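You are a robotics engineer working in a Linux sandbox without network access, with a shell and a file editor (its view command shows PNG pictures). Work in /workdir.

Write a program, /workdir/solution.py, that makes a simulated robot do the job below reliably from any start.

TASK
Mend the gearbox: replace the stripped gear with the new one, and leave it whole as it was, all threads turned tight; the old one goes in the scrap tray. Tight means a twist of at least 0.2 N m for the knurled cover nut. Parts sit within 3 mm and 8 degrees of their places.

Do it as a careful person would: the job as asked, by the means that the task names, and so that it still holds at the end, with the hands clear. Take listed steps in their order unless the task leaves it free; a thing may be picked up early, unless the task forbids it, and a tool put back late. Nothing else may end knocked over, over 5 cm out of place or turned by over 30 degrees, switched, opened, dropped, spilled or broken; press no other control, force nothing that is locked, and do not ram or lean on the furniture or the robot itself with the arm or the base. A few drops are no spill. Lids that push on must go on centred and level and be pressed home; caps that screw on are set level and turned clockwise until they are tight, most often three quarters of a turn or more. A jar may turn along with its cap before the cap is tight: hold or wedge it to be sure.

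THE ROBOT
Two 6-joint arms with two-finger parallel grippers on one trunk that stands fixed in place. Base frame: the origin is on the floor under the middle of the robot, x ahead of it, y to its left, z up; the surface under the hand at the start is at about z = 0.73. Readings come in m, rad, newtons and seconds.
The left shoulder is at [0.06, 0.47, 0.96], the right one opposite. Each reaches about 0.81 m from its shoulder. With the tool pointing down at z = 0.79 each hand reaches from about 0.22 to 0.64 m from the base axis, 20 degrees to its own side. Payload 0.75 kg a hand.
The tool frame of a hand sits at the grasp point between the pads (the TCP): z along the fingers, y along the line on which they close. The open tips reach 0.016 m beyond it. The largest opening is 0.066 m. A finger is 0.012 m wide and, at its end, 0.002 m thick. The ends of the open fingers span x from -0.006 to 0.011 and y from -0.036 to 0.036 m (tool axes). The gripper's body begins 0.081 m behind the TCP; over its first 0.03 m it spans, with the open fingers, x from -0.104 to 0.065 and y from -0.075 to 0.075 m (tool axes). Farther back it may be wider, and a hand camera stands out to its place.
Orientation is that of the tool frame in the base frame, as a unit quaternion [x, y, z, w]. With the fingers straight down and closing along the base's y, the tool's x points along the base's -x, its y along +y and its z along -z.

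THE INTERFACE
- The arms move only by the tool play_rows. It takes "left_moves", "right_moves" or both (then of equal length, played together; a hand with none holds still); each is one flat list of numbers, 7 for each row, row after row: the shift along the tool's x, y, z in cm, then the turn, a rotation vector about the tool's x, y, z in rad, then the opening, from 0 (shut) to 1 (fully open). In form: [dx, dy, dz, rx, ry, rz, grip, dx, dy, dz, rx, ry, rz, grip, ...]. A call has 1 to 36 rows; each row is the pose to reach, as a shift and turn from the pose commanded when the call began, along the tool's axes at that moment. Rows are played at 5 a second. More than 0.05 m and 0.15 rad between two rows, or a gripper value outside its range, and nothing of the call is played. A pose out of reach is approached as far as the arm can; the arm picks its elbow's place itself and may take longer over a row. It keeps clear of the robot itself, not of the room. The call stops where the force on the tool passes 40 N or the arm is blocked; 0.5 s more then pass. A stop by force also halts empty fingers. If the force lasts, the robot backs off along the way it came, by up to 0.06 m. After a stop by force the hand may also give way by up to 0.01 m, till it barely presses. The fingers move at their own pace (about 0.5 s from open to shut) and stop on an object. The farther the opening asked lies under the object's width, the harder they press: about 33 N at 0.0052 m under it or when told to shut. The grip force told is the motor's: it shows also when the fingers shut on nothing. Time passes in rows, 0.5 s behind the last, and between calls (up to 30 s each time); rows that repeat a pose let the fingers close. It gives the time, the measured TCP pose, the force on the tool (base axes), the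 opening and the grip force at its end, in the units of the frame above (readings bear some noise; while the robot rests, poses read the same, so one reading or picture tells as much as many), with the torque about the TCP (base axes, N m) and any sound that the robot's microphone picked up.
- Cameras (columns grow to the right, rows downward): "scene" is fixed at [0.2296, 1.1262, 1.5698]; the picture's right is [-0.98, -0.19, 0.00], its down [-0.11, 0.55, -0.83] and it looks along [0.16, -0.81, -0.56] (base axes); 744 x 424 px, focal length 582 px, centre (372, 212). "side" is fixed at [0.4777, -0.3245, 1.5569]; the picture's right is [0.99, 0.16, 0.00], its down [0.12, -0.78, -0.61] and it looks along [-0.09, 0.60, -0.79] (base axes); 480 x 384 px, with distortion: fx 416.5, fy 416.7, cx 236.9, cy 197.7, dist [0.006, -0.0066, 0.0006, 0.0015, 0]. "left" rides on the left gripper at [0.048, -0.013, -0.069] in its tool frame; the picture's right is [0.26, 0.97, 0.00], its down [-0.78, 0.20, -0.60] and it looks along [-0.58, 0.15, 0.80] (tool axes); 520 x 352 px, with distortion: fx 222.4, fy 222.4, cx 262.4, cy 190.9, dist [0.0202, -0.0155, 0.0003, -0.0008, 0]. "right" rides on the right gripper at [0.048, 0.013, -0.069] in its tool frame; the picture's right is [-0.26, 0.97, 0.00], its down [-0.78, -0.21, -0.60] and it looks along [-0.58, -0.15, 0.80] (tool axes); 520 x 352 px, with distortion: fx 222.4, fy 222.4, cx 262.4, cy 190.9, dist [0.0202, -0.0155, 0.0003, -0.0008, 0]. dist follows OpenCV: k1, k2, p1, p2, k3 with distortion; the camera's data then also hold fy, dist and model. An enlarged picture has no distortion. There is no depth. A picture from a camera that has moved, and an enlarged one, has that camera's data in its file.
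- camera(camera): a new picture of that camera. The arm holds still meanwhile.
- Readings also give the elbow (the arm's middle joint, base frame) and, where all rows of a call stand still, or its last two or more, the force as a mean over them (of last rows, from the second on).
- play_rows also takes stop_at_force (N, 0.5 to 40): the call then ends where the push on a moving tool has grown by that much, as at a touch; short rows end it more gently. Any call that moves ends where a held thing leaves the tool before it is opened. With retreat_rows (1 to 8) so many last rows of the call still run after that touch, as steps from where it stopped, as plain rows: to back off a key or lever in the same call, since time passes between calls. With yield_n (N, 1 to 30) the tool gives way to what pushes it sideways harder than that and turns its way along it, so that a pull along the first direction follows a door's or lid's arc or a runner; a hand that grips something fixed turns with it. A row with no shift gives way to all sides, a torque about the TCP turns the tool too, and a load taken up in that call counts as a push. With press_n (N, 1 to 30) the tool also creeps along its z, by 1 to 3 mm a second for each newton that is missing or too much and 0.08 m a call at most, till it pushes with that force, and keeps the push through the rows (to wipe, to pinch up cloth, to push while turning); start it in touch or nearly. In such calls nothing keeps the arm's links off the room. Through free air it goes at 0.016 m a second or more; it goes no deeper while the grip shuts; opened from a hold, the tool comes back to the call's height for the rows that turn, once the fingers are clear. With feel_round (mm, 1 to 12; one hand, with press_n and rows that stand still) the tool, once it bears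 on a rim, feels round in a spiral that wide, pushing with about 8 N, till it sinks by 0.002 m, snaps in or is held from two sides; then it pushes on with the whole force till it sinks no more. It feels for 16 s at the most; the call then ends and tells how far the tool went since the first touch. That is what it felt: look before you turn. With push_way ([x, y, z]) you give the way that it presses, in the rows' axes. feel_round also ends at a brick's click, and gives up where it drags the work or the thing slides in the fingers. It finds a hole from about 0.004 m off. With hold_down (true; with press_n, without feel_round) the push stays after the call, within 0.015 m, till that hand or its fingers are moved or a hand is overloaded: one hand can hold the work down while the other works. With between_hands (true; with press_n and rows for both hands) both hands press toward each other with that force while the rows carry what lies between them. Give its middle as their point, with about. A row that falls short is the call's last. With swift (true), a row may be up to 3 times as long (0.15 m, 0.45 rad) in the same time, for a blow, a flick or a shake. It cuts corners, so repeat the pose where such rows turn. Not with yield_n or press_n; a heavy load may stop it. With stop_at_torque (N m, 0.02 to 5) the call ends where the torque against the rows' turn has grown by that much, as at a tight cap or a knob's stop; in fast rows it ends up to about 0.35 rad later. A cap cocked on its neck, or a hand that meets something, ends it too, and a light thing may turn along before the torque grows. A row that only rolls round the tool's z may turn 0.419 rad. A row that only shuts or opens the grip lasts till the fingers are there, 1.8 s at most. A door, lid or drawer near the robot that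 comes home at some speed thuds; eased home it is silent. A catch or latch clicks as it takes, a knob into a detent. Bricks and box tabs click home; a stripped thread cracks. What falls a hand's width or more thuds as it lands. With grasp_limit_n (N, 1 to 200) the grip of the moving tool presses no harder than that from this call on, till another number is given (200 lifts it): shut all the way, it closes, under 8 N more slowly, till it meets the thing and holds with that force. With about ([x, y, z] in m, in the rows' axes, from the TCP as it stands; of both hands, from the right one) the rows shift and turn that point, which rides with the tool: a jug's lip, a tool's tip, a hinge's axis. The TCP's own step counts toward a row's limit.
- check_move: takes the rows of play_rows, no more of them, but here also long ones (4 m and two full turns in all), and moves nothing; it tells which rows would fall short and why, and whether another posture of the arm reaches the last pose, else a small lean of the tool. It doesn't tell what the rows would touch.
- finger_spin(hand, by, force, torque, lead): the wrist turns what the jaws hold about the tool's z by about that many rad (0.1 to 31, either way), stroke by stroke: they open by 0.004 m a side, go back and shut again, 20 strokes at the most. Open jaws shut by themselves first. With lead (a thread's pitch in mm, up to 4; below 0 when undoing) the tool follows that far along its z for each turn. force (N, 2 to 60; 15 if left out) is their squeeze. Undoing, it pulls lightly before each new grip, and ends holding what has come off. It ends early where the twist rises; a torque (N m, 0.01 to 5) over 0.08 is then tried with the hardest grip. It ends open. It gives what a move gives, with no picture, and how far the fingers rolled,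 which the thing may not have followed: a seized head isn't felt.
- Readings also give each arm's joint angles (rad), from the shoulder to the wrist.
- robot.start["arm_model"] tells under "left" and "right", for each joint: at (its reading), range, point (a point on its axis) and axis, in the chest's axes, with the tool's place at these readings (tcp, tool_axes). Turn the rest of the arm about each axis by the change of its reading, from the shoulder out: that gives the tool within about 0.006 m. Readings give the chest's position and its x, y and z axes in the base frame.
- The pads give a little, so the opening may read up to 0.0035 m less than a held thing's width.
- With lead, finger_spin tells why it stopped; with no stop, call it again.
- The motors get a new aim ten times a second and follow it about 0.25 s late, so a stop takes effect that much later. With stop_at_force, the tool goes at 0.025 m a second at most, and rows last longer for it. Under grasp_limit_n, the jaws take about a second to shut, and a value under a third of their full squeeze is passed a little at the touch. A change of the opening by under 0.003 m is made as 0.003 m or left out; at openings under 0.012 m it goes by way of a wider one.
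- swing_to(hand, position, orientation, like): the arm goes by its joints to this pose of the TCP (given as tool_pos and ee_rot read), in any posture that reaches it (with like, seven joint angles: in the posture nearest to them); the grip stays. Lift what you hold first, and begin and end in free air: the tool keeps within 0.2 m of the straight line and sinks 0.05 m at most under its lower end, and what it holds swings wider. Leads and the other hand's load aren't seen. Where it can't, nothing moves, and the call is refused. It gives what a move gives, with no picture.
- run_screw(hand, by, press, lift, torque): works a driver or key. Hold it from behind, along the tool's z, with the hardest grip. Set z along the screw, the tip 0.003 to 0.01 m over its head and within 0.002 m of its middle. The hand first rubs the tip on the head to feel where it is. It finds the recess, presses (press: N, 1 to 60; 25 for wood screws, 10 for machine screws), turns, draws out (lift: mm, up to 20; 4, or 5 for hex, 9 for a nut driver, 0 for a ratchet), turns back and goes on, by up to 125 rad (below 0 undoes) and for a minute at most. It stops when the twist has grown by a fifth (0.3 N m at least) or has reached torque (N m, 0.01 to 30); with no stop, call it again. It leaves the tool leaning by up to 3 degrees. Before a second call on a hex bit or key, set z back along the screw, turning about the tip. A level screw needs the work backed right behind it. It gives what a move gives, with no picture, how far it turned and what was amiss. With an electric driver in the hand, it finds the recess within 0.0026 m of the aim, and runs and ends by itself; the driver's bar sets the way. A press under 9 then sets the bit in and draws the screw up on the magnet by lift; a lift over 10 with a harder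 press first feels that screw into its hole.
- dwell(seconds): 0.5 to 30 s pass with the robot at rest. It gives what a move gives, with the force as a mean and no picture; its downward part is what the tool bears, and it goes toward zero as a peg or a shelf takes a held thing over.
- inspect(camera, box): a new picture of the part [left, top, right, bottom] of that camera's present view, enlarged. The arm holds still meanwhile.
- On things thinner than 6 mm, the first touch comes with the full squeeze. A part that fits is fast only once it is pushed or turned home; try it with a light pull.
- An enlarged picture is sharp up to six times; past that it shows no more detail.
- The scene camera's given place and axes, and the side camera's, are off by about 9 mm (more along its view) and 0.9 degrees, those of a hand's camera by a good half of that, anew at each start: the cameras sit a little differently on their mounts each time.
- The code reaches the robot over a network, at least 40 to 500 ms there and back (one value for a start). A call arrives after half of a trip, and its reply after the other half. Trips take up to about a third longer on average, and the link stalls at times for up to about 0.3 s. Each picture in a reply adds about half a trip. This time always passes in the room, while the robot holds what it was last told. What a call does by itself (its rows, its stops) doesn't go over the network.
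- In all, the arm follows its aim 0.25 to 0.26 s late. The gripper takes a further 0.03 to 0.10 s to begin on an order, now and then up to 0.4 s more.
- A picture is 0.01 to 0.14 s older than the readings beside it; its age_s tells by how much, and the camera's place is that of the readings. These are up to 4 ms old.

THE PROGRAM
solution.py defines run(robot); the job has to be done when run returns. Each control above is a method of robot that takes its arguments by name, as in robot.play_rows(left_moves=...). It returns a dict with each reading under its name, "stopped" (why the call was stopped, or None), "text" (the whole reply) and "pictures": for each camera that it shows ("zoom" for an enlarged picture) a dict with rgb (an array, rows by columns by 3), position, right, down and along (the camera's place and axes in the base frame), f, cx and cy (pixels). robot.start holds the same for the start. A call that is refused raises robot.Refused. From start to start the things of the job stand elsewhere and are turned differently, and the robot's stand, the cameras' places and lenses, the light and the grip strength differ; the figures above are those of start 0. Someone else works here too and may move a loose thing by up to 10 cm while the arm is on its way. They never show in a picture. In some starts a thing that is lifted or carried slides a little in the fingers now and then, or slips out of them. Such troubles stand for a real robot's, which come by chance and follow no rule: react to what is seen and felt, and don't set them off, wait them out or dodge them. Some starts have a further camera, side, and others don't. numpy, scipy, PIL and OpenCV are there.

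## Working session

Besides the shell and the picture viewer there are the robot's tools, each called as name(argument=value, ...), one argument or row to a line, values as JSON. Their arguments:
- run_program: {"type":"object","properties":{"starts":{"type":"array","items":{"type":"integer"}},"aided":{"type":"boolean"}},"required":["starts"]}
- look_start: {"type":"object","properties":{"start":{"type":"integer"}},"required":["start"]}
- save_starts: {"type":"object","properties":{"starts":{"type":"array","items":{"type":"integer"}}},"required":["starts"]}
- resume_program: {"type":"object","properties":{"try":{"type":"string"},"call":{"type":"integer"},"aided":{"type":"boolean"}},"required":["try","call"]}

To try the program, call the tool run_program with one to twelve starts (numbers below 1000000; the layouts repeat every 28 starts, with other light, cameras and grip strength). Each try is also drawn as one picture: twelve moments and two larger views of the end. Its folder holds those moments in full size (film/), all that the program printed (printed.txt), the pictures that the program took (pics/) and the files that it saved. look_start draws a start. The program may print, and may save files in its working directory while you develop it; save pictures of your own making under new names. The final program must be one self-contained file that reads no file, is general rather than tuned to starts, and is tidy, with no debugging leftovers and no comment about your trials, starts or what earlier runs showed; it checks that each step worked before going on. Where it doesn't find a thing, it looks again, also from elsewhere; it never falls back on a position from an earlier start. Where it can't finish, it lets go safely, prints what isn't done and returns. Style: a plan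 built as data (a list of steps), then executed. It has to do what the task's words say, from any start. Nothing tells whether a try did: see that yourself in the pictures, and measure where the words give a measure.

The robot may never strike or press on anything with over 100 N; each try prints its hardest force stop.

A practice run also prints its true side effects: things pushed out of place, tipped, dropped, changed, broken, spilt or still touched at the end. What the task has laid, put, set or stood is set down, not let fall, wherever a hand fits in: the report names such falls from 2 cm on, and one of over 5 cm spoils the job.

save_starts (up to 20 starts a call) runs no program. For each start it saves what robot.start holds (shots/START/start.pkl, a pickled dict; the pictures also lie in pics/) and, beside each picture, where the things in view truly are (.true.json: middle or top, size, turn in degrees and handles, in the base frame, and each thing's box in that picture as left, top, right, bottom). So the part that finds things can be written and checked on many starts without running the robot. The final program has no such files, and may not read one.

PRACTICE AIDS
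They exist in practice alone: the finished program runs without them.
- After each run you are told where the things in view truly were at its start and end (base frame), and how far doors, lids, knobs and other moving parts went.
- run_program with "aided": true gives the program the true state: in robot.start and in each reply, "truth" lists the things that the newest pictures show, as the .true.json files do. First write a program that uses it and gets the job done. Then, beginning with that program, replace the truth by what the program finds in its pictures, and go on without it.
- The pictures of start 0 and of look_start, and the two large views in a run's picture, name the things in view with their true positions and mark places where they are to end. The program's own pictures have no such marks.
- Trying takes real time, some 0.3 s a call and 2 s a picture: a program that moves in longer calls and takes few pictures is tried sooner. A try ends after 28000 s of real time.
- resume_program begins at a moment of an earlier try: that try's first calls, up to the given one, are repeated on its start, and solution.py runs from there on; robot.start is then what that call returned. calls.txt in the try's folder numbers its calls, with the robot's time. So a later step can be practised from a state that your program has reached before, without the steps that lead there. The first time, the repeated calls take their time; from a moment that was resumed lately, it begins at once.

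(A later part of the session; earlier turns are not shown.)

View /workdir/v/a.png

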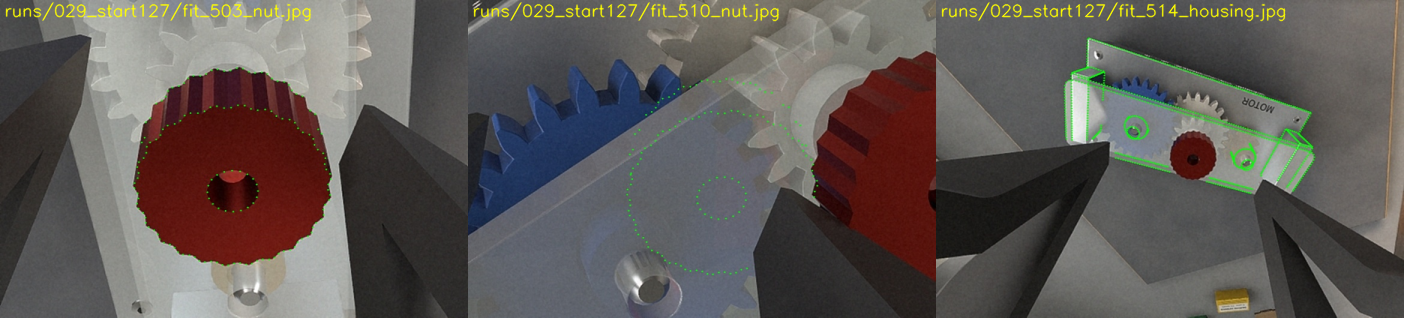

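```bash
cd /workdir && ls && wc -l src/*.py && cat mk.sh && cat src/i_job.py
```

```text
__pycache__
dev
e1.py
e2.py
e3.py
ed.py
hy.sh
lg.sh
lib.py
mk.sh
mock.py
mock2.py
mont.py
pics
runs
shots
sm.sh
smoke.py
solution.py
src
start0
starts.txt
t1.py
t10.py
t11.py
t12.py
t13.py
t14.py
t15.py
t16.py
t17.py
t18.py
t19.py
t2.py
t20.py
t21.py
t22.py
t23.py
t24.py
t25.py
t26.py
t27.py
t28.py
t29.py
t3.py
t30.py
t31.py
t32.py
t33.py
t34.py
t35.py
t36.py
t4.py
t5.py
t6.py
t7.py
t8.py
t9.py
v
    81 src/a_geometry.py
    92 src/b_shape.py
   127 src/c_parts.py
   139 src/d_view.py
   339 src/e_arm.py
   148 src/f_things.py
   246 src/g_bench.py
   100 src/h_route.py
   386 src/i_job.py
    35 src/x0.py
    89 src/x1.py
    37 src/x10.py
    62 src/x11.py
    55 src/x2.py
    14 src/x3.py
    54 src/x4.py
    27 src/x5.py
    45 src/x6.py
    23 src/x7.py
    10 src/x8.py
    17 src/x9.py
    62 src/y_dbg.py
    26 src/z_full.py
  2214 total
#!/bin/bash
cd /workdir/src; cat a_geometry.py b_shape.py c_parts.py d_view.py e_arm.py f_things.py g_bench.py h_route.py i_job.py y_dbg.py ${1:-z_full.py} > ../solution.py; python3 -m py_compile ../solution.py
# ---------------------------------------------------------------- the work

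STROKE = 5.1
TIGHT_NM = 0.30


class Job(Planner):
    """The steps of the job. Each one checks its own result, and can be begun again after trouble."""

    def get_ready(self, side):
        hand = next(hand for hand in self.hands if hand.side == side)
        hand.jaws(OPEN)
        try:
            hand.calibrate()
        except Trouble:
            hand.go(hand.home @ flat(yaw=hand.q[5] / 2 + 0.5))
            raise

    def survey(self):
        self.missing |= {thing for thing in (self.housing, self.tray, self.parts['new gear']) if thing.pose is None}
        if self.missing:
            self.search()
        self.find_board()
        for thing in (self.parts['new gear'], self.tray):
            self.look_closer(thing)

    def bring(self, name, place):
        part = self.parts[name]
        for _ in range(4):
            if part.place == place:
                return
            if part.place != 'hand':
                self.pick(part, *self.best_grasp(part, place))
            hand = self.holder
            stop, T = self.best_stop(hand, place)
            if stop == 'seat':
                self.mount(hand, T)
            else:
                self.set_down(hand, stop, T)
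        if part.place != place:
            raise Trouble(f'the {name} does not get to its place')

    # ------------------------------------------------ taking and putting

    def pick(self, part, hand, grasp):
        mounted = part.place in ON_HOUSING
        R = (part.pose @ grasp)[:3, :3]

        def grasp_now():
            T = part.pose @ grasp
            return part.pose @ flat(yaw=heading(pose(R @ T[:3, :3].T))) @ grasp if part.round else T

        hand.jaws(OPEN)
        self.travel(hand, raised(grasp_now(), 48))
        self.expect(hand, self.housing if mounted else part)
        self.travel(hand, raised(grasp_now(), 48))
        hand.jaws(part.width + 11)
        hand.go(raised(grasp_now(), 13), 0.02)
        self.expect(hand, part, 4 * MM)
        T = grasp_now()
        hand.settle(raised(T, 7))
        hand.settle(T, free=False)
        if hand.tool[2, 3] > T[2, 3] + 3 * MM:
            raise Trouble(f'something keeps the fingers from the {part.name}')
        self.close_on(hand, part, part.squeeze)
        self.lift(hand, part, part.gates[0] + 6 - self.height(part.pose) if mounted else 20)

    def close_on(self, hand, part, force):
        hand.jaws(0, force)
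        if not part.width - 4 < hand.gap < part.width + 2:
            raise Trouble(f'the fingers did not get the {part.name}')

    def lift(self, hand, part, rise):
        """Lift what the fingers have closed on, by rise (mm)."""
        start = part.pose
        hand.load, part.place, part.grip = part, 'hand', inv(hand.tool) @ part.pose
        for height in np.linspace(0, rise, int(np.ceil(rise / 15)) + 1)[1:]:
            if hand.carry(raised(start, height), 0.006, free=False) < -12:
                self.let_go(hand, None)
                raise Trouble(f'the {part.name} does not come off')
        hand.check_load()

    def let_go(self, hand, place):
        part = hand.load
        hand.go(hand.tool, free=False)
        hand.load, part.place = None, place
        hand.jaws(part.width + 11)
        hand.go(raised(hand.tool, 40), 0.012, free=False)
        hand.jaws(OPEN)

    def set_down(self, hand, place, T):
        part = hand.load
        if place == 'tray':
            self.travel(hand, hand.within_reach(raised(T, 70) @ inv(part.grip) @ flat(-0.02, 0.03 * hand.outward)))
            self.expect(hand, self.tray)
            T = flat(*self.goal(part, place)[:3, 3], heading(T))
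        self.travel(hand, raised(T, 36 if place == 'tray' else 20) @ inv(part.grip))
        hand.check_load()
        for height in (10, 3, -1, -4, -7, -10):
            if hand.carry(raised(T, height), 0.005, free=height > 5) > (9 if height > 5 else 4) or hand.push > 3:
                break
        if not -7.5 * MM < part.pose[2, 3] - T[2, 3] < 12 * MM:
            if place == 'board':
                self.unknown.append(Thing('something', (70, 70, 30), pose=T))
            raise Trouble(f'the {part.name} finds no rest at the height of the {place}')
        self.let_go(hand, place)
        part.pose = flat(*part.pose[:2, 3], T[2, 3], heading(part.pose))
        self.expect(hand, part, 8 * MM)

    def mesh(self, hand, part):
        """The turn on its shaft at which a gear's teeth fall between those of its neighbour."""
        neighbour, offset = (self.pinion, 0) if part.slot == 'middle' else (self.parts['new gear'], 7.5 * DEG)
        guess = self.housing.pose @ flat((part.shaft - SHAFT_X) * MM, 0, 37 * MM)
        T = hand.sight(neighbour, [guess], 1.5 * MM, 0.7 * MM, 0.01)
        neighbour.pose = T if T is not None else guess if neighbour.pose is None else neighbour.pose
        return 7.5 * DEG - (heading(inv(self.housing.pose) @ neighbour.pose) + offset) / 2

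    def mount(self, hand, T):
        """Put the load on its shaft, turned about as in T, and lower it to its seat."""
        part, tip = hand.load, hand.load.gates[0]
        yaw = heading(inv(self.housing.pose) @ T)
        over = self.on_shaft(part, MIDDLE_TIP + 18, yaw) @ inv(part.grip)
        self.travel(hand, hand.within_reach(over @ flat(x=0.025 if part.clear else -0.025)))
        self.expect(hand, self.housing)
        if TEETH_TOP in part.gates:
            yaw += wrap(self.mesh(hand, part) - yaw, 15 * DEG)
        for _ in range(4):
            hand.carry(self.on_shaft(part, max(tip + 12, MIDDLE_TIP + 7), yaw))
            hand.check_load()
            self.expect(hand, self.housing, 2 * MM)
            hand.settle(self.on_shaft(part, tip + 4, yaw) @ inv(part.grip))
            for nudge in (0, 4, -4, 7.5, 2, -2, 6, -6):
                home = self.lower(hand, self.on_shaft(part, 0, yaw + nudge * DEG))
                if home or abs(self.height(part.pose) - TEETH_TOP) > 4:
                    break
                hand.carry(raised(part.pose, 5), free=False)
            if home:
                self.let_go(hand, 'seat')
                if not self.find_on_shaft(hand, part) or part.place != 'seat':
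                    raise Trouble(f'the {part.name} is not on its seat')
                return
            hand.carry(levelled(raised(part.pose, tip + 6 - self.height(part.pose))), 0.006, free=False)
        raise Trouble(f'the {part.name} does not go down its shaft')

    def lower(self, hand, foot):
        """Lower the load along the upright through foot; tells whether it got to its seat."""
        part = hand.load
        for gate in (gate for gate in part.gates if gate < self.height(part.pose) + 2):
            while self.height(part.pose) > gate + 8:
                caught = hand.carry(raised(foot, max(gate + 3, self.height(part.pose) - 10)), 0.005, free=False) > 5
                if caught and not self.get_below(hand, foot, self.height(part.pose) - 1.8, (1.5, 2.5)):
                    return False
            if not self.get_below(hand, foot, gate - 1.8, (0, 0) if gate == TEETH_TOP else (0, 2.5, 3.5)):
                return False
        return self.get_below(hand, foot, part.seat + 1.5, (0, 0, 1.5))

    def get_below(self, hand, foot, height, circles):
        """Press the load down lightly till it is below this height (mm), circling by each radius (mm) in turn."""
        part = hand.load
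        for k, radius in enumerate(circles):
            T = raised(foot, height - 2 - k)
            if radius:
                hand.circle(flat(*0.6 * (T - part.pose)[:2, 3]) @ T @ inv(part.grip), radius * MM)
            else:
                hand.carry(T, 0.005, free=False)
            if self.height(part.pose) < height:
                return True
        return False

    # ------------------------------------------------ the nut

    def go_to_nut(self):
        """Bring a hand over the nut, and find where its roll axis truly runs."""
        nut = self.parts['nut']
        hand = self.over_housing(nut)
        self.expect(hand, self.housing)
        hand.go(pose(down(heading(hand.tool) + np.pi), self.on_shaft(nut, 125)[:3, 3]))
        start, sightings = hand.q[5], []
        for roll in (2, -2, 0):
            hand.roll_to(roll)
            if self.see(hand, self.housing, 5 * MM):
                sightings.append((hand.read, inv(hand.tool) @ self.housing.pose))
        if len(sightings) == 3:
            hand.true_up(sightings)
        hand.roll_to(start)
        if not self.find_on_shaft(hand, nut):
            raise Trouble('the nut is not on its shaft')
        hand.jaws(nut.width + 11)
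        hand.go(self.nut_grasp(hand, 0, 12), 0.01)
        return hand

    def nut_grasp(self, hand, along, above=0):
        """The tool's pose that has the nut this far (mm) along the pads."""
        point = raised(self.parts['nut'].pose, 22 + above)[:3, 3]
        return pose(down(heading(hand.tool) + np.pi), point) @ flat(x=-along * MM)

    def wind_back(self, hand, roll):
        """Open the fingers, turn the last joint to roll, and tell how high (mm) the nut stands."""
        nut = self.parts['nut']
        hand.jaws(nut.width + 11)
        hand.roll_to(roll)
        T = hand.sight(nut, [levelled(nut.pose)], 4 * MM, 1 * MM, 0.005)
        if T is None:
            raise Trouble('the nut is not where it was')
        nut.pose = levelled(T)
        return self.height(T)

    def grip_nut(self, hand, force, along=1.0):
        """Close the fingers on the nut, which centres it between them; gives the tool's pose then."""
        nut = self.parts['nut']
        hand.settle(self.nut_grasp(hand, along))
        self.close_on(hand, nut, force)
        nut.pose = flat(*-(inv(hand.tool) @ nut.pose)[1, 3] * hand.tool[:3, 1]) @ nut.pose
        return hand.tool

    def turn_nut(self, hand, angle, force, pace=0.142, **options):
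        start = self.grip_nut(hand, force)
        hand.twist(self.parts['nut'].pose, start, angle, pace, **options)

    def is_off(self, hand):
        """Whether the nut in the fingers stands clear of the thread."""
        nut = self.parts['nut']
        self.expect(hand, self.housing, 4 * MM)
        T = hand.sight(nut, [raised(nut.pose, rise) for rise in (-1, 1, 3, 5)], 4 * MM, 1.5 * MM, 0.05)
        if T is None or self.height(T) < nut.seat + 1.5:
            return False
        nut.pose = T
        return True

    def take_nut(self, hand):
        nut = self.parts['nut']
        self.close_on(hand, nut, nut.squeeze)
        self.lift(hand, nut, 12)

    def unscrew(self):
        """Undo the nut, and lift it off without letting go of it once it is loose."""
        nut = self.parts['nut']
        if nut.place not in ON_HOUSING:
            return
        hand = self.go_to_nut()
        for stroke in range(16):
            height = self.wind_back(hand, -STROKE / 2)
            self.turn_nut(hand, -STROKE, 8 if stroke else HARDEST)
            if height > nut.seat - 1.8:
                start = hand.tool
                hand.go(raised(start, 5), 0.004, free=False)
                if self.is_off(hand):
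                    return self.take_nut(hand)
                hand.go(start, 0.004, free=False)
        raise Trouble('the nut does not come off')

    def tighten(self):
        nut = self.parts['nut']
        self.bring('nut', 'seat')
        hand, heights = self.go_to_nut(), [np.inf] * 4
        for _ in range(14):
            height = self.wind_back(hand, STROKE / 2)
            heights.append(height)
            if height > max(heights[-5] - 0.8, NUT_HOME + 2):
                self.unscrew()
                raise Trouble('the nut does not run down its thread')
            if height > NUT_HOME + 2:
                loose = height > nut.seat - 0.8
                self.turn_nut(hand, STROKE, 8, bear=4.5 if loose else 2.5)
                if loose and self.is_off(hand):
                    self.take_nut(hand)
                    raise Trouble('the nut did not take the thread')
                continue
            self.turn_nut(hand, STROKE, HARDEST, 0.071, stop_at_torque=0.15)
            if self.pull_tight(hand):
                hand.jaws(nut.width + 11)
                hand.go(raised(hand.tool, 10), 0.012)
                if self.find_on_shaft(self.over_housing(nut), nut) and self.height(nut.pose) < NUT_HOME + 1.5:
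                    return
                raise Trouble('the nut is tight before it is down')
        raise Trouble('the nut does not get tight')

    def pull_tight(self, hand):
        """Turn the nut on in small steps, pressing the housing down so that it does not turn along.

        Tells whether the twist, less the wrist's friction, got high enough.
        """
        nut, step = self.parts['nut'], 0.045

        def twists(start, count, press):
            bear = 2.5 if press else 0
            for k in range(count):
                reply = hand.twist(nut.pose, nut.pose @ flat(yaw=-k * step) @ inv(nut.pose) @ start, step, step, bear)
                if press and hand.push < press:
                    bear = min(bear + 1.5, 9)
                yield reply[hand.side + '_ft_torque'][2]

        for along, press in ((3.5, 5), (5, 8)):
            self.wind_back(hand, 0.6)
            friction, felt, held = np.mean(list(twists(hand.tool, 4, 0))), [], 0
            for twist in twists(self.grip_nut(hand, HARDEST, along), 18, press):
                felt.append(twist - friction)
                held = max(held, sum(felt[-3:]) / 3)
                if held > TIGHT_NM or (len(felt) > 5 and held < 0.08):
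                    break
            P('felt', np.round(friction, 2), np.round(felt, 2))
            if not 0.08 < held < TIGHT_NM:
                break
        return held > TIGHT_NM - 0.05

    # ------------------------------------------------ after trouble, and at the end

    def recover(self):
        """Free the fingers of what they do not hold, and find again what is missing."""
        for hand in self.hands:
            if hand.load:
                hand.jaws(0, hand.load.squeeze)
                if hand.gap < hand.load.width - 5:
                    hand.load.place, hand.load = None, None
            if not hand.load and hand.opening == 0:
                hand.jaws(min(OPEN, max(hand.gap + 11, 25)))
                hand.go(raised(hand.tool, 30), 0.012, free=False)
        if self.missing:
            self.put_aside()
        for part in self.parts.values():
            if part.pose is not None and (part.place is None or part in self.missing):
                self.missing.discard(part)
                part.place = None
                if not self.find_dropped(part):
                    self.missing.add(part)
        if self.missing:
            self.search()

    def put_aside(self):
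        if self.holder:
            self.set_down(self.holder, *self.best_stop(self.holder, 'board'))

    def withdraw(self):
        self.put_aside()
        for hand in sorted(self.hands, key=lambda hand: hand.tool[2, 3]):
            self.cross(hand, hand.home)
            hand.jaws(OPEN)


PLAN = [
    ('check the left camera', Job.get_ready, 'left'),
    ('check the right camera', Job.get_ready, 'right'),
    ('find the things', Job.survey),
    ('unscrew the nut', Job.unscrew),
    ('lay the nut aside', Job.bring, 'nut', 'board'),
    ('lay the cover aside', Job.bring, 'cover', 'board'),
    ('find the output gear', Job.tell_ends_apart),
    ('lay the output gear aside', Job.bring, 'output gear', 'board'),
    ('put the stripped gear in the scrap tray', Job.bring, 'stripped gear', 'tray'),
    ('fit the new gear', Job.bring, 'new gear', 'seat'),
    ('fit the output gear', Job.bring, 'output gear', 'seat'),
    ('fit the cover', Job.bring, 'cover', 'seat'),
    ('fit the nut', Job.bring, 'nut', 'seat'),
    ('turn the nut tight', Job.tighten),
    ('take the hands clear', Job.withdraw),
]


def attempt(job, step, arguments, tries=8):
    """Do a step, making good what went wrong before each new try; gives the last trouble if all fail."""
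    last = None
    for _ in range(tries):
        try:
            if last:
                job.recover()
            step(job, *arguments)
            return None
        except Trouble as trouble:
            last = trouble
            print(f'Trouble: {trouble}')
    return last


def execute(job, first=0):
    for k, (what, step, *arguments) in enumerate(PLAN):
        if k < first: continue
        STEP(job, k, what)
        trouble = attempt(job, step, arguments)
        if trouble:
            print(f'Gave up ({trouble}). Not done: ' + '; '.join(later[0] for later in PLAN[k:-1]))
            job.missing.clear()
            attempt(job, Job.withdraw, (), tries=2)
            return
    print('The gearbox is mended.')
```

```bash
cd /workdir && cat src/h_route.py src/e_arm.py
```

```text
# ---------------------------------------------------------------- choosing hands, grasps and resting places

RELAY_COST = 4.0
GRIPPER_RIM = np.array([(65, 0, -100), (30, 80, -100), (30, -80, -100), (-25, 80, -100), (-25, -80, -100)]) * MM


class Planner(Bench):
    """Weighs the ways to bring a part to a place: with one hand, or by way of a free spot on the board."""

    def goal(self, part, place):
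        return raised(self.tray.pose, TRAY_FLOOR) if place == 'tray' else self.on_shaft(part, part.seat)

    def strain(self, hand, part, place, poses, grasps):
        """How awkward it is to hold the part at each pose, in each of its spins, with each grasp."""
        tools = poses[:, None, None] @ part.spins[:, None] @ grasps
        shape, tools = tools.shape[:3], tools.reshape(-1, 4, 4)
        lifted = tools.copy()
        lifted[:, 2, 3] = BOARD_Z + 0.14
        (low, roll, bend), (high, _, _) = hand.slack(tools), hand.slack(lifted)
        slack, cost = np.minimum(low, high), np.full(len(tools), np.inf)
        ahead = (tools[:, 0, :3] @ GRIPPER_RIM.T).min(1) + tools[:, 0, 3] - TRUNK_FRONT
        k = np.nonzero((slack > 0.010) & (np.abs(roll) < 2.6) & (bend > 0.4) & (ahead > -0.005))[0]
        tools, half = tools[k], part.width / 2 + 6
        hull = np.array([(x, side * y, z) for side in (-1, 1) for x, y, z in (
            (3, half + 2, 16), (12, half + 16, -16), (-12, half + 16, -16), (27, half + 36, -48), (-25, half + 33, -48),
            (70, 35, -55), (65, 75, -81), (-20, 75, -81), (-104, 75, -81), (-104, 25, -81))]) * MM
        points = hull @ tools[:, :3, :3].transpose(0, 2, 1) + tools[:, None, :3, 3]
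        around = self.obstacles([part, self.housing if place in ON_HOUSING else self.tray if place == 'tray' else None])
        room = np.min([thing.distance(points).min(1) for thing in around], 0)
        slant = np.arccos(np.clip(-tools[:, 2, 2], -1, 1)) / (10 * DEG)
        cramp = 30 * np.maximum(0.06 - slack[k], 0) + 2 * np.maximum(0.7 - bend[k], 0) + 0.02 / (room + 1e-3)
        cost[k] = slant + 0.15 * np.abs(roll[k]) + cramp + 200 * np.maximum(0.02 - ahead[k], 0)
        if place in ON_HOUSING:
            cost[k] += 2 * slant + part.round * np.abs(tools[:, :3, 0] @ self.housing.pose[:3, 0])
        return cost.reshape(shape)

    def spots(self, part):
        """The poses in which the part can rest on the board, and how cramped each is."""
        radius = part.size[1] / 2 * MM
        span = (part.size[0] - part.size[1]) / 2 * MM
        poses = np.array([self.board.pose @ flat(x, y, 0, yaw) for x in np.arange(-0.28, 0.281, 0.02)
                          for y in np.arange(-0.12, 0.101, 0.02) for yaw in np.arange(1 if part.round else 6) * np.pi / 6])
        points = poses[:, None, :3, 3] + np.linspace(-span, span, 5)[:, None] * poses[:, None, :3, 0]
        local = apply(inv(self.board.pose), points)[..., :2]
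        inside = (np.array(self.board.size[:2]) * MM / 2 - np.abs(local)).min((1, 2))
        room = np.min([thing.distance(points).min(1) - 0.015 * (thing is self.housing)
                       for thing in self.obstacles([part])] + [inside], 0) - radius
        room[poses[:, 0, 3] < NEAREST] = 0
        way = np.linalg.norm(poses[:, :2, 3] - part.pose[:2, 3], axis=1)
        costs = 100 * np.maximum(0.04 - room, 0) + 2 * way + 12 * np.maximum(local[..., 1].max(1) - 0.04, 0)
        return poses[room > 0.012], costs[room > 0.012]

    def onward(self, hand, part, place, grasps):
        """For each grasp of this hand: the cost of getting the part to place, and where to put it down first."""
        def least(hand, place, poses, grasps):
            return self.strain(hand, part, place, poses, grasps).min(1)

        direct = np.full(len(grasps), np.inf)
        if place != 'board':
            goal = self.goal(part, place)[None]
            direct = least(hand, place, goal, grasps)[0]
        spots, costs = self.spots(part)
        if not len(spots):
            return direct, [None] * len(grasps)
        if place == 'board':
            costs = costs + 5 * np.maximum(0.15 - np.abs(spots[:, 1, 3]), 0)
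        else:
            costs = costs + RELAY_COST + np.min([(least(other, 'board', spots, part.grasps)
                                                  + least(other, place, goal, part.grasps)).min(1) for other in self.hands], 0)
        costs = costs[:, None] + least(hand, 'board', spots, grasps)
        stops = [spots[k] if cost < alone else None for k, cost, alone in zip(costs.argmin(0), costs.min(0), direct)]
        return np.minimum(direct, costs.min(0)), stops

    def best_grasp(self, part, place):
        """The hand that is to take the part to place, and its tool's pose in the part's frame."""
        choices = []
        for hand in self.hands:
            taking = self.strain(hand, part, part.place, part.pose[None], part.grasps)[0]
            if np.isfinite(taking).any():
                costs = taking + self.onward(hand, part, place, part.grasps)[0]
                spin, k = np.unravel_index(costs.argmin(), costs.shape)
                choices.append((costs[spin, k], hand, part.spins[spin] @ part.grasps[k]))
        cost, hand, grasp = min(choices, key=lambda choice: choice[0], default=(np.inf, None, None))
        if not np.isfinite(cost):
            raise Trouble(f'no hand can bring the {part.name} to its place')
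        return hand, grasp

    def best_stop(self, hand, place):
        """Where the hand is to put its load on its way to place: the kind of place, and the load's pose."""
        part = hand.load
        grasp = inv(part.grip)[None]
        (cost,), (stop,) = self.onward(hand, part, place, grasp)
        if not np.isfinite(cost):
            if place == 'board':
                raise Trouble(f'there is no room for the {part.name}')
            return self.best_stop(hand, 'board')
        place, T = (place, self.goal(part, place)) if stop is None else ('board', stop)
        return place, T @ part.spins[self.strain(hand, part, place, T[None], grasp).argmin()]


# ---------------------------------------------------------------- the arms

JOINTS = [0, 1, 3, 4, 5, 6]
OPEN = 66
HARDEST = 200
SAG_PER_REACH = np.array([0, 50, 28, 0, 0, 0]) * 1e-3
PLAY_PER_REACH = np.array([0, 25, 0, 0, 0, 0]) * 1e-3


class Arm:
    """Moves one arm by its readings, allowing for the sag and the friction of its joints."""

    def __init__(self, robot, side):
        self.robot, self.side = robot, side
        self.outward = 1 if side == 'left' else -1
        self.mirror = np.array([self.outward, 1, 1, self.outward, 1, self.outward])
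        model, chest = robot.start['arm_model'][side], np.array(robot.start['chest position'])
        self.zero, self.limits = np.array(model['at'])[JOINTS] * self.mirror, np.array(model['range'])[JOINTS]
        self.pivots = np.array(model['point'])[JOINTS] + chest
        self.axes = np.array(model['axis'])[JOINTS] * self.mirror[:, None]
        self.axes /= np.linalg.norm(self.axes, axis=1)[:, None]
        self.rest = pose(Rotation.from_matrix(np.array(model['tool_axes']).T).as_matrix(), model['tcp'] + chest)
        self.stretch = np.linalg.norm(np.diff(self.pivots[[1, 2, 4]], axis=0), axis=1).sum()
        self.length = np.linalg.norm(self.rest[:3, 3] - self.pivots[4])
        self.sag, self.play = np.zeros(6), np.array([2, 2.5, 5, 1.5, 2.5, 2]) * 1e-3
        self.variance = np.tile(np.diag([5e-3, 1e-3]) ** 2, (6, 1, 1))
        self.opening = 1.0
        self.note(robot.start)
        self.aim = self.aim_for(self.q)

    def forward(self, q):
        """The tool's pose at these joint angles, and its Jacobian."""
        T, axes, pivots = np.eye(4), [], []
        for axis, pivot, angle in zip(self.axes, self.pivots, q - self.zero):
            axes.append(T[:3, :3] @ axis)
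            pivots.append(apply(T, pivot))
            R = turn(axis * angle)
            T = T @ pose(R, pivot - R @ pivot)
        T = T @ self.rest
        return T, np.c_[np.cross(axes, T[:3, 3] - pivots), axes].T

    def solve(self, goal, q):
        """The joint angles nearest to q that reach goal, or None."""
        q = np.array(q)
        for _ in range(40):
            T, J = self.forward(q)
            miss = np.r_[goal[:3, 3] - T[:3, 3], turn_vector(goal[:3, :3] @ T[:3, :3].T)]
            if np.abs(miss).max() < 1e-6:
                return q
            step = np.linalg.solve(J.T @ J + 1e-7 * np.eye(6), J.T @ miss)
            q += step * min(1, 0.4 / np.abs(step).max())
        return None

    def posture(self, goal):
        """Joint angles for goal with the elbow up and clear of the joints' limits, or None."""
        wrist = goal[:3, 3] - self.length * goal[:3, 2] - self.pivots[1]
        waist, span = -np.arctan2(wrist[1], wrist[0]), np.linalg.norm(wrist)
        if span > self.stretch - 1.5 * MM:
            return None
        bend = np.arccos(span / self.stretch)
        shoulder, elbow = np.arccos(wrist[2] / span) - bend - 0.2, 2 * bend + 0.2
        q = self.solve(goal, [waist, shoulder, elbow, 0, np.pi - shoulder - elbow, wrap(waist + heading(goal) + np.pi)])
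        if q is None:
            return None
        q[5] = wrap(q[5])
        inside = (q > self.limits[:, 0] + 0.08).all() and (q < self.limits[:, 1] - 0.08).all()
        return q if inside and q[4] > 0.25 else None

    def lag(self, q, way=0):
        """How far each joint stays behind its aim when it comes to q from this way (1, -1, or 0 at rest)."""
        levers = self.forward(q)[1][2]
        return self.sag + SAG_PER_REACH * levers + way * (self.play + PLAY_PER_REACH * np.abs(levers))

    def aim_for(self, q, way=0):
        return self.forward(q + self.lag(q, way))[0]

    def note(self, reply):
        q = np.array(reply[self.side + '_joint angles'])[JOINTS] * self.mirror
        T, J = self.forward(q)
        self.q = q + np.linalg.pinv(J[:3]) @ (reply[self.side + '_tool_pos'] - T[:3, 3])
        self.read = self.forward(self.q)[0]
        self.gap, self.push = reply[self.side + '_grip_width'] / MM, reply[self.side + '_force'][2]

    def send(self, aims, **options):
        """Play these poses as rows. Falling short is trouble, but for a torque asked for, or a row that only grips."""
        for first in range(0, len(aims), 36):
            rows = []
            for T in aims[first:first + 36]:
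                step = inv(self.aim) @ T
                rows += [*100 * step[:3, 3], *turn_vector(step[:3, :3]), self.opening]
            try:
                reply = self.robot.play_rows(**{self.side + '_moves': [float(x) for x in rows]}, **options)
            except self.robot.Refused as refusal:
                raise Trouble(f'a move was refused: {refusal}')
            self.aim = T
            self.note(reply)
            if reply['stopped'] or any('out of reach' in key for key in reply):
                self.aim = self.read
                self.variance[:, 0, 0] += 8e-3 ** 2
                if 'torque' not in reply['stopped'] if reply['stopped'] else len(aims) > 1:
                    raise Trouble(f"the {self.side} hand stopped: {reply['stopped'] or 'out of reach'}")
                break
        return reply

    def learn(self, goal, way, travel):
        """Update each joint's sag and play from how far it stayed behind its goal."""
        for j, miss in enumerate(goal - self.q):
            self.variance[j] += np.diag([5e-4 + 0.01 * min(travel, 0.2), 1e-4]) ** 2
            if way[j]:
                h = np.array([1, way[j]])
                gain = self.variance[j] @ h / (h @ self.variance[j] @ h + 2.5e-3 ** 2)
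                self.sag[j] += gain[0] * miss
                self.play[j] = max(0, self.play[j] + gain[1] * miss)
                self.variance[j] -= np.outer(gain, h @ self.variance[j])

    def follow(self, path, free):
        """Go through these joint angles; free tells that nothing is touched on the way."""
        start, stuck, way, aims = self.q, self.q, np.zeros(6), []
        for q in path:
            moves = np.abs(q - stuck) > 3e-4
            way, stuck = np.where(moves, np.sign(q - stuck), way), np.where(moves, q, stuck)
            if not aims:
                aims.append(self.aim_for(start, 0.8 * way))
            aims.append(self.aim_for(q, way))
        self.send(aims + [aims[-1], aims[-1], self.aim_for(path[-1])])
        if free:
            self.learn(path[-1], way, np.abs(self.q - start).max())

    def glide(self, goal, step, free):
        """Go to goal in a straight line, by step (m) a row at most."""
        end = self.posture(goal)
        if end is None:
            raise Trouble(f'the {self.side} hand cannot reach {np.round(goal[:3, 3], 3)}')
        swing = max(apart(self.read, goal)[1], np.abs(end - self.q).max())
        count = int(np.ceil(max(2, 1.5 * apart(self.read, goal)[0] / step, 1.5 * swing / 0.11)))
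        path = []
        for t in np.arange(1, count + 1) / count:
            t = t * t * (3 - 2 * t)
            q = self.q + t * (end - self.q)
            on_line = self.solve(pose(self.forward(q)[0][:3, :3], (1 - t) * self.read[:3, 3] + t * goal[:3, 3]), q)
            path.append(q if on_line is None else on_line)
        self.follow(path, free)

    def roll_to(self, angle):
        """Turn the last joint alone."""
        count = int(np.ceil(abs(angle - self.q[5]) / 0.41))
        turns = np.linspace(0, self.q[5] - angle, count + 1)
        self.send([self.aim @ flat(yaw=a) for a in [*turns[1:], turns[-1]]])

    def jaws(self, gap, force=HARDEST):
        if gap == 0 or self.opening != gap / OPEN:
            self.opening = gap / OPEN
            self.send([self.aim], grasp_limit_n=force)


class Hand(Arm):
    """An arm with its camera, which shows how far the fingers truly are from where they are read."""

    def __init__(self, robot, side):
        self.load = None
        super().__init__(robot, side)
        self.home = pose(down(0), (0.28, 0.42 * self.outward, 1.05))
        self.lens = robot.start['pictures'][side]
        self.mount = inv(self.read) @ camera_pose(self.lens)
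        self.lean, self.rise, self.flange = np.eye(3), 0.0, np.eye(4)
        self.levelled_at = None

    @property
    def tool(self):
        return pose(self.lean @ self.read[:3, :3], self.read[:3, 3] + self.rise * UP) @ self.flange

    @property
    def eye(self):
        return self.tool @ self.mount

    def as_read(self, T):
        T = T @ inv(self.flange)
        return pose(self.lean.T @ T[:3, :3], T[:3, 3] - self.rise * UP)

    def note(self, reply):
        super().note(reply)
        if self.load:
            self.load.pose = self.tool @ self.load.grip

    def slack(self, tools):
        """For many poses at once: how far the arm stays short of its full stretch, its roll, and its wrist's bend."""
        wrists = tools[:, :3, 3] - self.length * tools[:, :3, 2] @ self.lean - self.pivots[1]
        rolls = np.arctan2(-tools[:, 0, 1], tools[:, 1, 1]) - np.arctan2(wrists[:, 1], wrists[:, 0])
        spans, outward = np.linalg.norm(wrists, axis=1), wrists[:, :2] / np.linalg.norm(wrists[:, :2], axis=1)[:, None]
        forearms = np.arccos(wrists[:, 2] / spans) + np.arccos(np.minimum(spans / self.stretch, 1))
        bends = np.pi - forearms - np.arcsin((tools[:, :2, 2] * outward).sum(1))
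        return self.stretch - spans, wrap(rolls), bends

    def within_reach(self, T):
        """T, drawn toward the shoulder as far as is needed to reach it well."""
        inward = (self.pivots[1] - T[:3, 3]) * (1, 1, 0)
        poses = np.array([flat(*inward * share) @ T for share in np.arange(0, 0.5, 0.01)])
        return poses[np.argmax(self.slack(poses)[0] > 6 * MM)]

    def go(self, T, step=0.04, free=True):
        self.glide(self.as_read(T), step, free)
        if self.load and self.gap < self.load.width - 5:
            raise Trouble(f'the {self.load.name} slipped out of the fingers')

    def carry(self, T, step=0.01, free=True):
        """Bring the load to T; tells by how much (mm) it stayed higher."""
        self.go(T @ inv(self.load.grip), step, free)
        return (self.load.pose[2, 3] - T[2, 3]) / MM

    def settle(self, T, free=True):
        """Go to T again and again till the tool comes to rest near enough to it."""
        for within in np.linspace(0.7, 1.3, 8) * MM:
            if aside(T, self.tool) < within and apart(T, self.tool)[0] < 2 * within and apart(T, self.tool)[1] < DEG:
                return
            self.go(T, 0.005, free)

    def along(self, tools):
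        """The joint angles that lead through these poses, each near the one before."""
        path = [self.q]
        for T in tools:
            path.append(self.solve(self.as_read(T), path[-1]))
            if path[-1] is None:
                raise Trouble(f'the {self.side} hand cannot reach {np.round(T[:3, 3], 3)}')
        return path[1:]

    def circle(self, T, radius):
        """Spiral out from T to this radius, and come back."""
        t = np.arange(1, 33) / 32
        shifts = radius * np.minimum(np.minimum(t / 0.6, 1), 8 * (1 - t)) * np.exp(6j * np.pi * t)
        self.follow(self.along(flat(shift.real, shift.imag) @ T for shift in shifts), free=False)

    def twist(self, centre, start, angle, pace, bear=2.5, **options):
        """From start, screw clockwise round the upright through centre, aiming lower by bear (mm) to keep it pressed."""
        count = int(np.ceil(abs(angle) / pace))
        path = self.along(centre @ flat(z=-(a / (2 * np.pi) * PITCH + bear) * MM, yaw=-a) @ inv(centre) @ start
                          for a in np.arange(1, count + 1) * angle / count)
        return self.send([self.aim_for(q) for q in path + path[-1:] * (count < 36)], **options)

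    def picture(self, points, eye):
        """The part of the camera's view that holds these points, enlarged; all of it for no points."""
        size = np.array(self.lens['rgb'].shape[1::-1])
        low, high = 0 * size, size
        if points is not None:
            local = apply(inv(eye), points)
            pixels = (self.lens['cx'], self.lens['cy']) + self.lens['f'] * local[:, :2] / np.maximum(local[:, 2:], 0.01)
            low, high = np.clip(pixels.min(0), 0, size), np.clip(pixels.max(0), 0, size)
        half = size / 2 * np.clip(((high - low) / size).max(), 0.2, 1)
        middle = np.clip((low + high) / 2, half, size - half)
        box = [int(round(x)) for x in (*middle - half, *middle + half)]
        return View(self.robot.inspect(camera=self.side, box=box)['pictures']['zoom'], eye)

    def calibrate(self):
        """Find the camera's true place on the gripper from the fingers in its picture."""
        shape, mount = finger_shape(self.gap), self.mount
        towards = mount[:3, 3] / np.linalg.norm(mount[:3, 3])
        for span, reach, depths in ((0.07, 0.025, range(-21, 22, 3)), (0.046, 0.002, (0, -2, 2))):
            view = self.picture([(0, y, 0.012) for y in (-span, span)], mount)
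            guesses = [flat(*towards * d * MM) for d in sorted(depths, key=abs)]
            T, quality = view.locate(shape, guesses, reach, (0.01, 0.01, 0.01, 0.01), keep=8)
            DBG('fingers', self, view, shape, T, quality)
            mount = inv(T) @ mount
        if quality < 0.65:
            raise Trouble(f'the {self.side} camera does not show its fingers clearly')
        self.mount = mount

    def view(self, points=None, margin=0.0, of_load=False):
        """A view of these points, less what the fingers and their load hide."""
        if points is not None:
            points = np.vstack([points + (x, y, 0) for x in (-margin, margin) for y in (-margin, margin)])
        view = self.picture(points, self.eye)
        for side in (-1, 1):
            for hull in FINGER_HULLS:
                view.block(apply(self.tool, (np.array(hull) + (0, self.gap / 2, 0)) * (MM, side * MM, MM)))
        if self.load and not of_load:
            edges = apply(self.load.pose, self.load.shape.points)
            for piece in edges[:, None] if self.load.clear else [edges]:
                view.block(piece)
        return view

    def sight(self, thing, guesses, reach, rise, lean, turns=None, margin=0.0):
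        """Fit a thing within reach (m) of one of the guesses; it may be off by rise in height and by lean in tilt."""
        view = self.view(apply(guesses[0], thing.shape.points), reach + 3 * MM, thing is self.load)
        if thing.silhouette:
            view.trace_only(thing.cues[0].colour)
        starts = [guess @ flat(yaw=a) for guess in guesses for a in (thing.turns if turns is None else turns)]
        doubt = (reach, rise, lean, 0.1)
        T, quality = view.locate(thing.shape, starts, reach, doubt, keep=5 + len(guesses))
        for shift in thing.lookalikes if reach > 0.02 else ():
            other, merit = view.refine(thing.shape, T @ flat(shift * MM), doubt)
            if merit > quality + 0.04:
                T, quality = other, merit
        DBG(thing.name, self, view, thing.shape, T, quality)
        return T if quality > thing.enough + margin else None

    def look(self, thing, guess, reach, turns=None):
        """Find a level thing of known height; what it shows of tilt and height is the arm's own error."""
        drift = 1 if self.levelled_at is None else np.dot(apart(self.read, self.levelled_at), (1, 0.04))
        rise, lean = min(8, 0.5 + 20 * drift) * MM, min(0.06, 0.003 + 0.08 * drift)
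        veiled = self.load is not None and self.load.clear
        T = self.sight(thing, [guess], reach, rise, lean, turns, margin=-0.12 * veiled)
        if T is None or abs(T[2, 3] - guess[2, 3]) > 20 * MM or tilt(T) > 9 * DEG:
            return None
        if thing.silhouette:
            return flat(*T[:2, 3], guess[2, 3], heading(T))
        seen = inv(self.tool) @ T
        self.lean = turn(np.cross(T[:3, 2], UP)) @ self.lean
        self.rise += (guess - self.tool @ seen)[2, 3]
        self.levelled_at = self.read
        if self.load:
            self.load.pose = self.tool @ self.load.grip
        return levelled(self.tool @ seen)

    def check_load(self):
        """Measure how the load sits in the fingers."""
        part = self.load
        slid = [self.tool @ pose(turn([0, pitch * DEG, 0]), PAD + shift * MM * UP) @ flat(*-PAD) @ part.grip
                for shift in (0, -4, 4) for pitch in (0, -10, 10, -20, 20)]
        for guesses, reach, margin in ((slid[:1], 3 * MM, 0.15), (slid, 7 * MM, -0.05)):
            T = self.sight(part, guesses, reach, 2 * MM, 0.06, margin=margin)
            if T is not None:
                part.pose, part.grip = T, inv(self.tool) @ T
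                return
        raise Trouble(f'the {part.name} is not in the fingers as it should be')

    def true_up(self, sightings):
        """Fit how the fingers sit on the roll axis to views of one level thing at several rolls."""
        def errors(x):
            return pose(turn([*x[:2], 0]), [*x[2:4], 0]), turn([*x[4:], 0]) @ self.lean

        def spread(x):
            flange, lean = errors(x)
            seen = np.array([pose(lean @ read[:3, :3], read[:3, 3]) @ flange @ T for read, T in sightings])
            tops = seen[:, :3, 3] + 0.08 * seen[:, :3, 2]
            return np.r_[(tops - tops.mean(0)).ravel() / 3e-4, seen[:, :2, 2].ravel() / 3e-3,
                         x[:2] / 0.03, x[2:4] / 4e-3]

        self.flange, self.lean = errors(least_squares(spread, np.zeros(6)).x)
```

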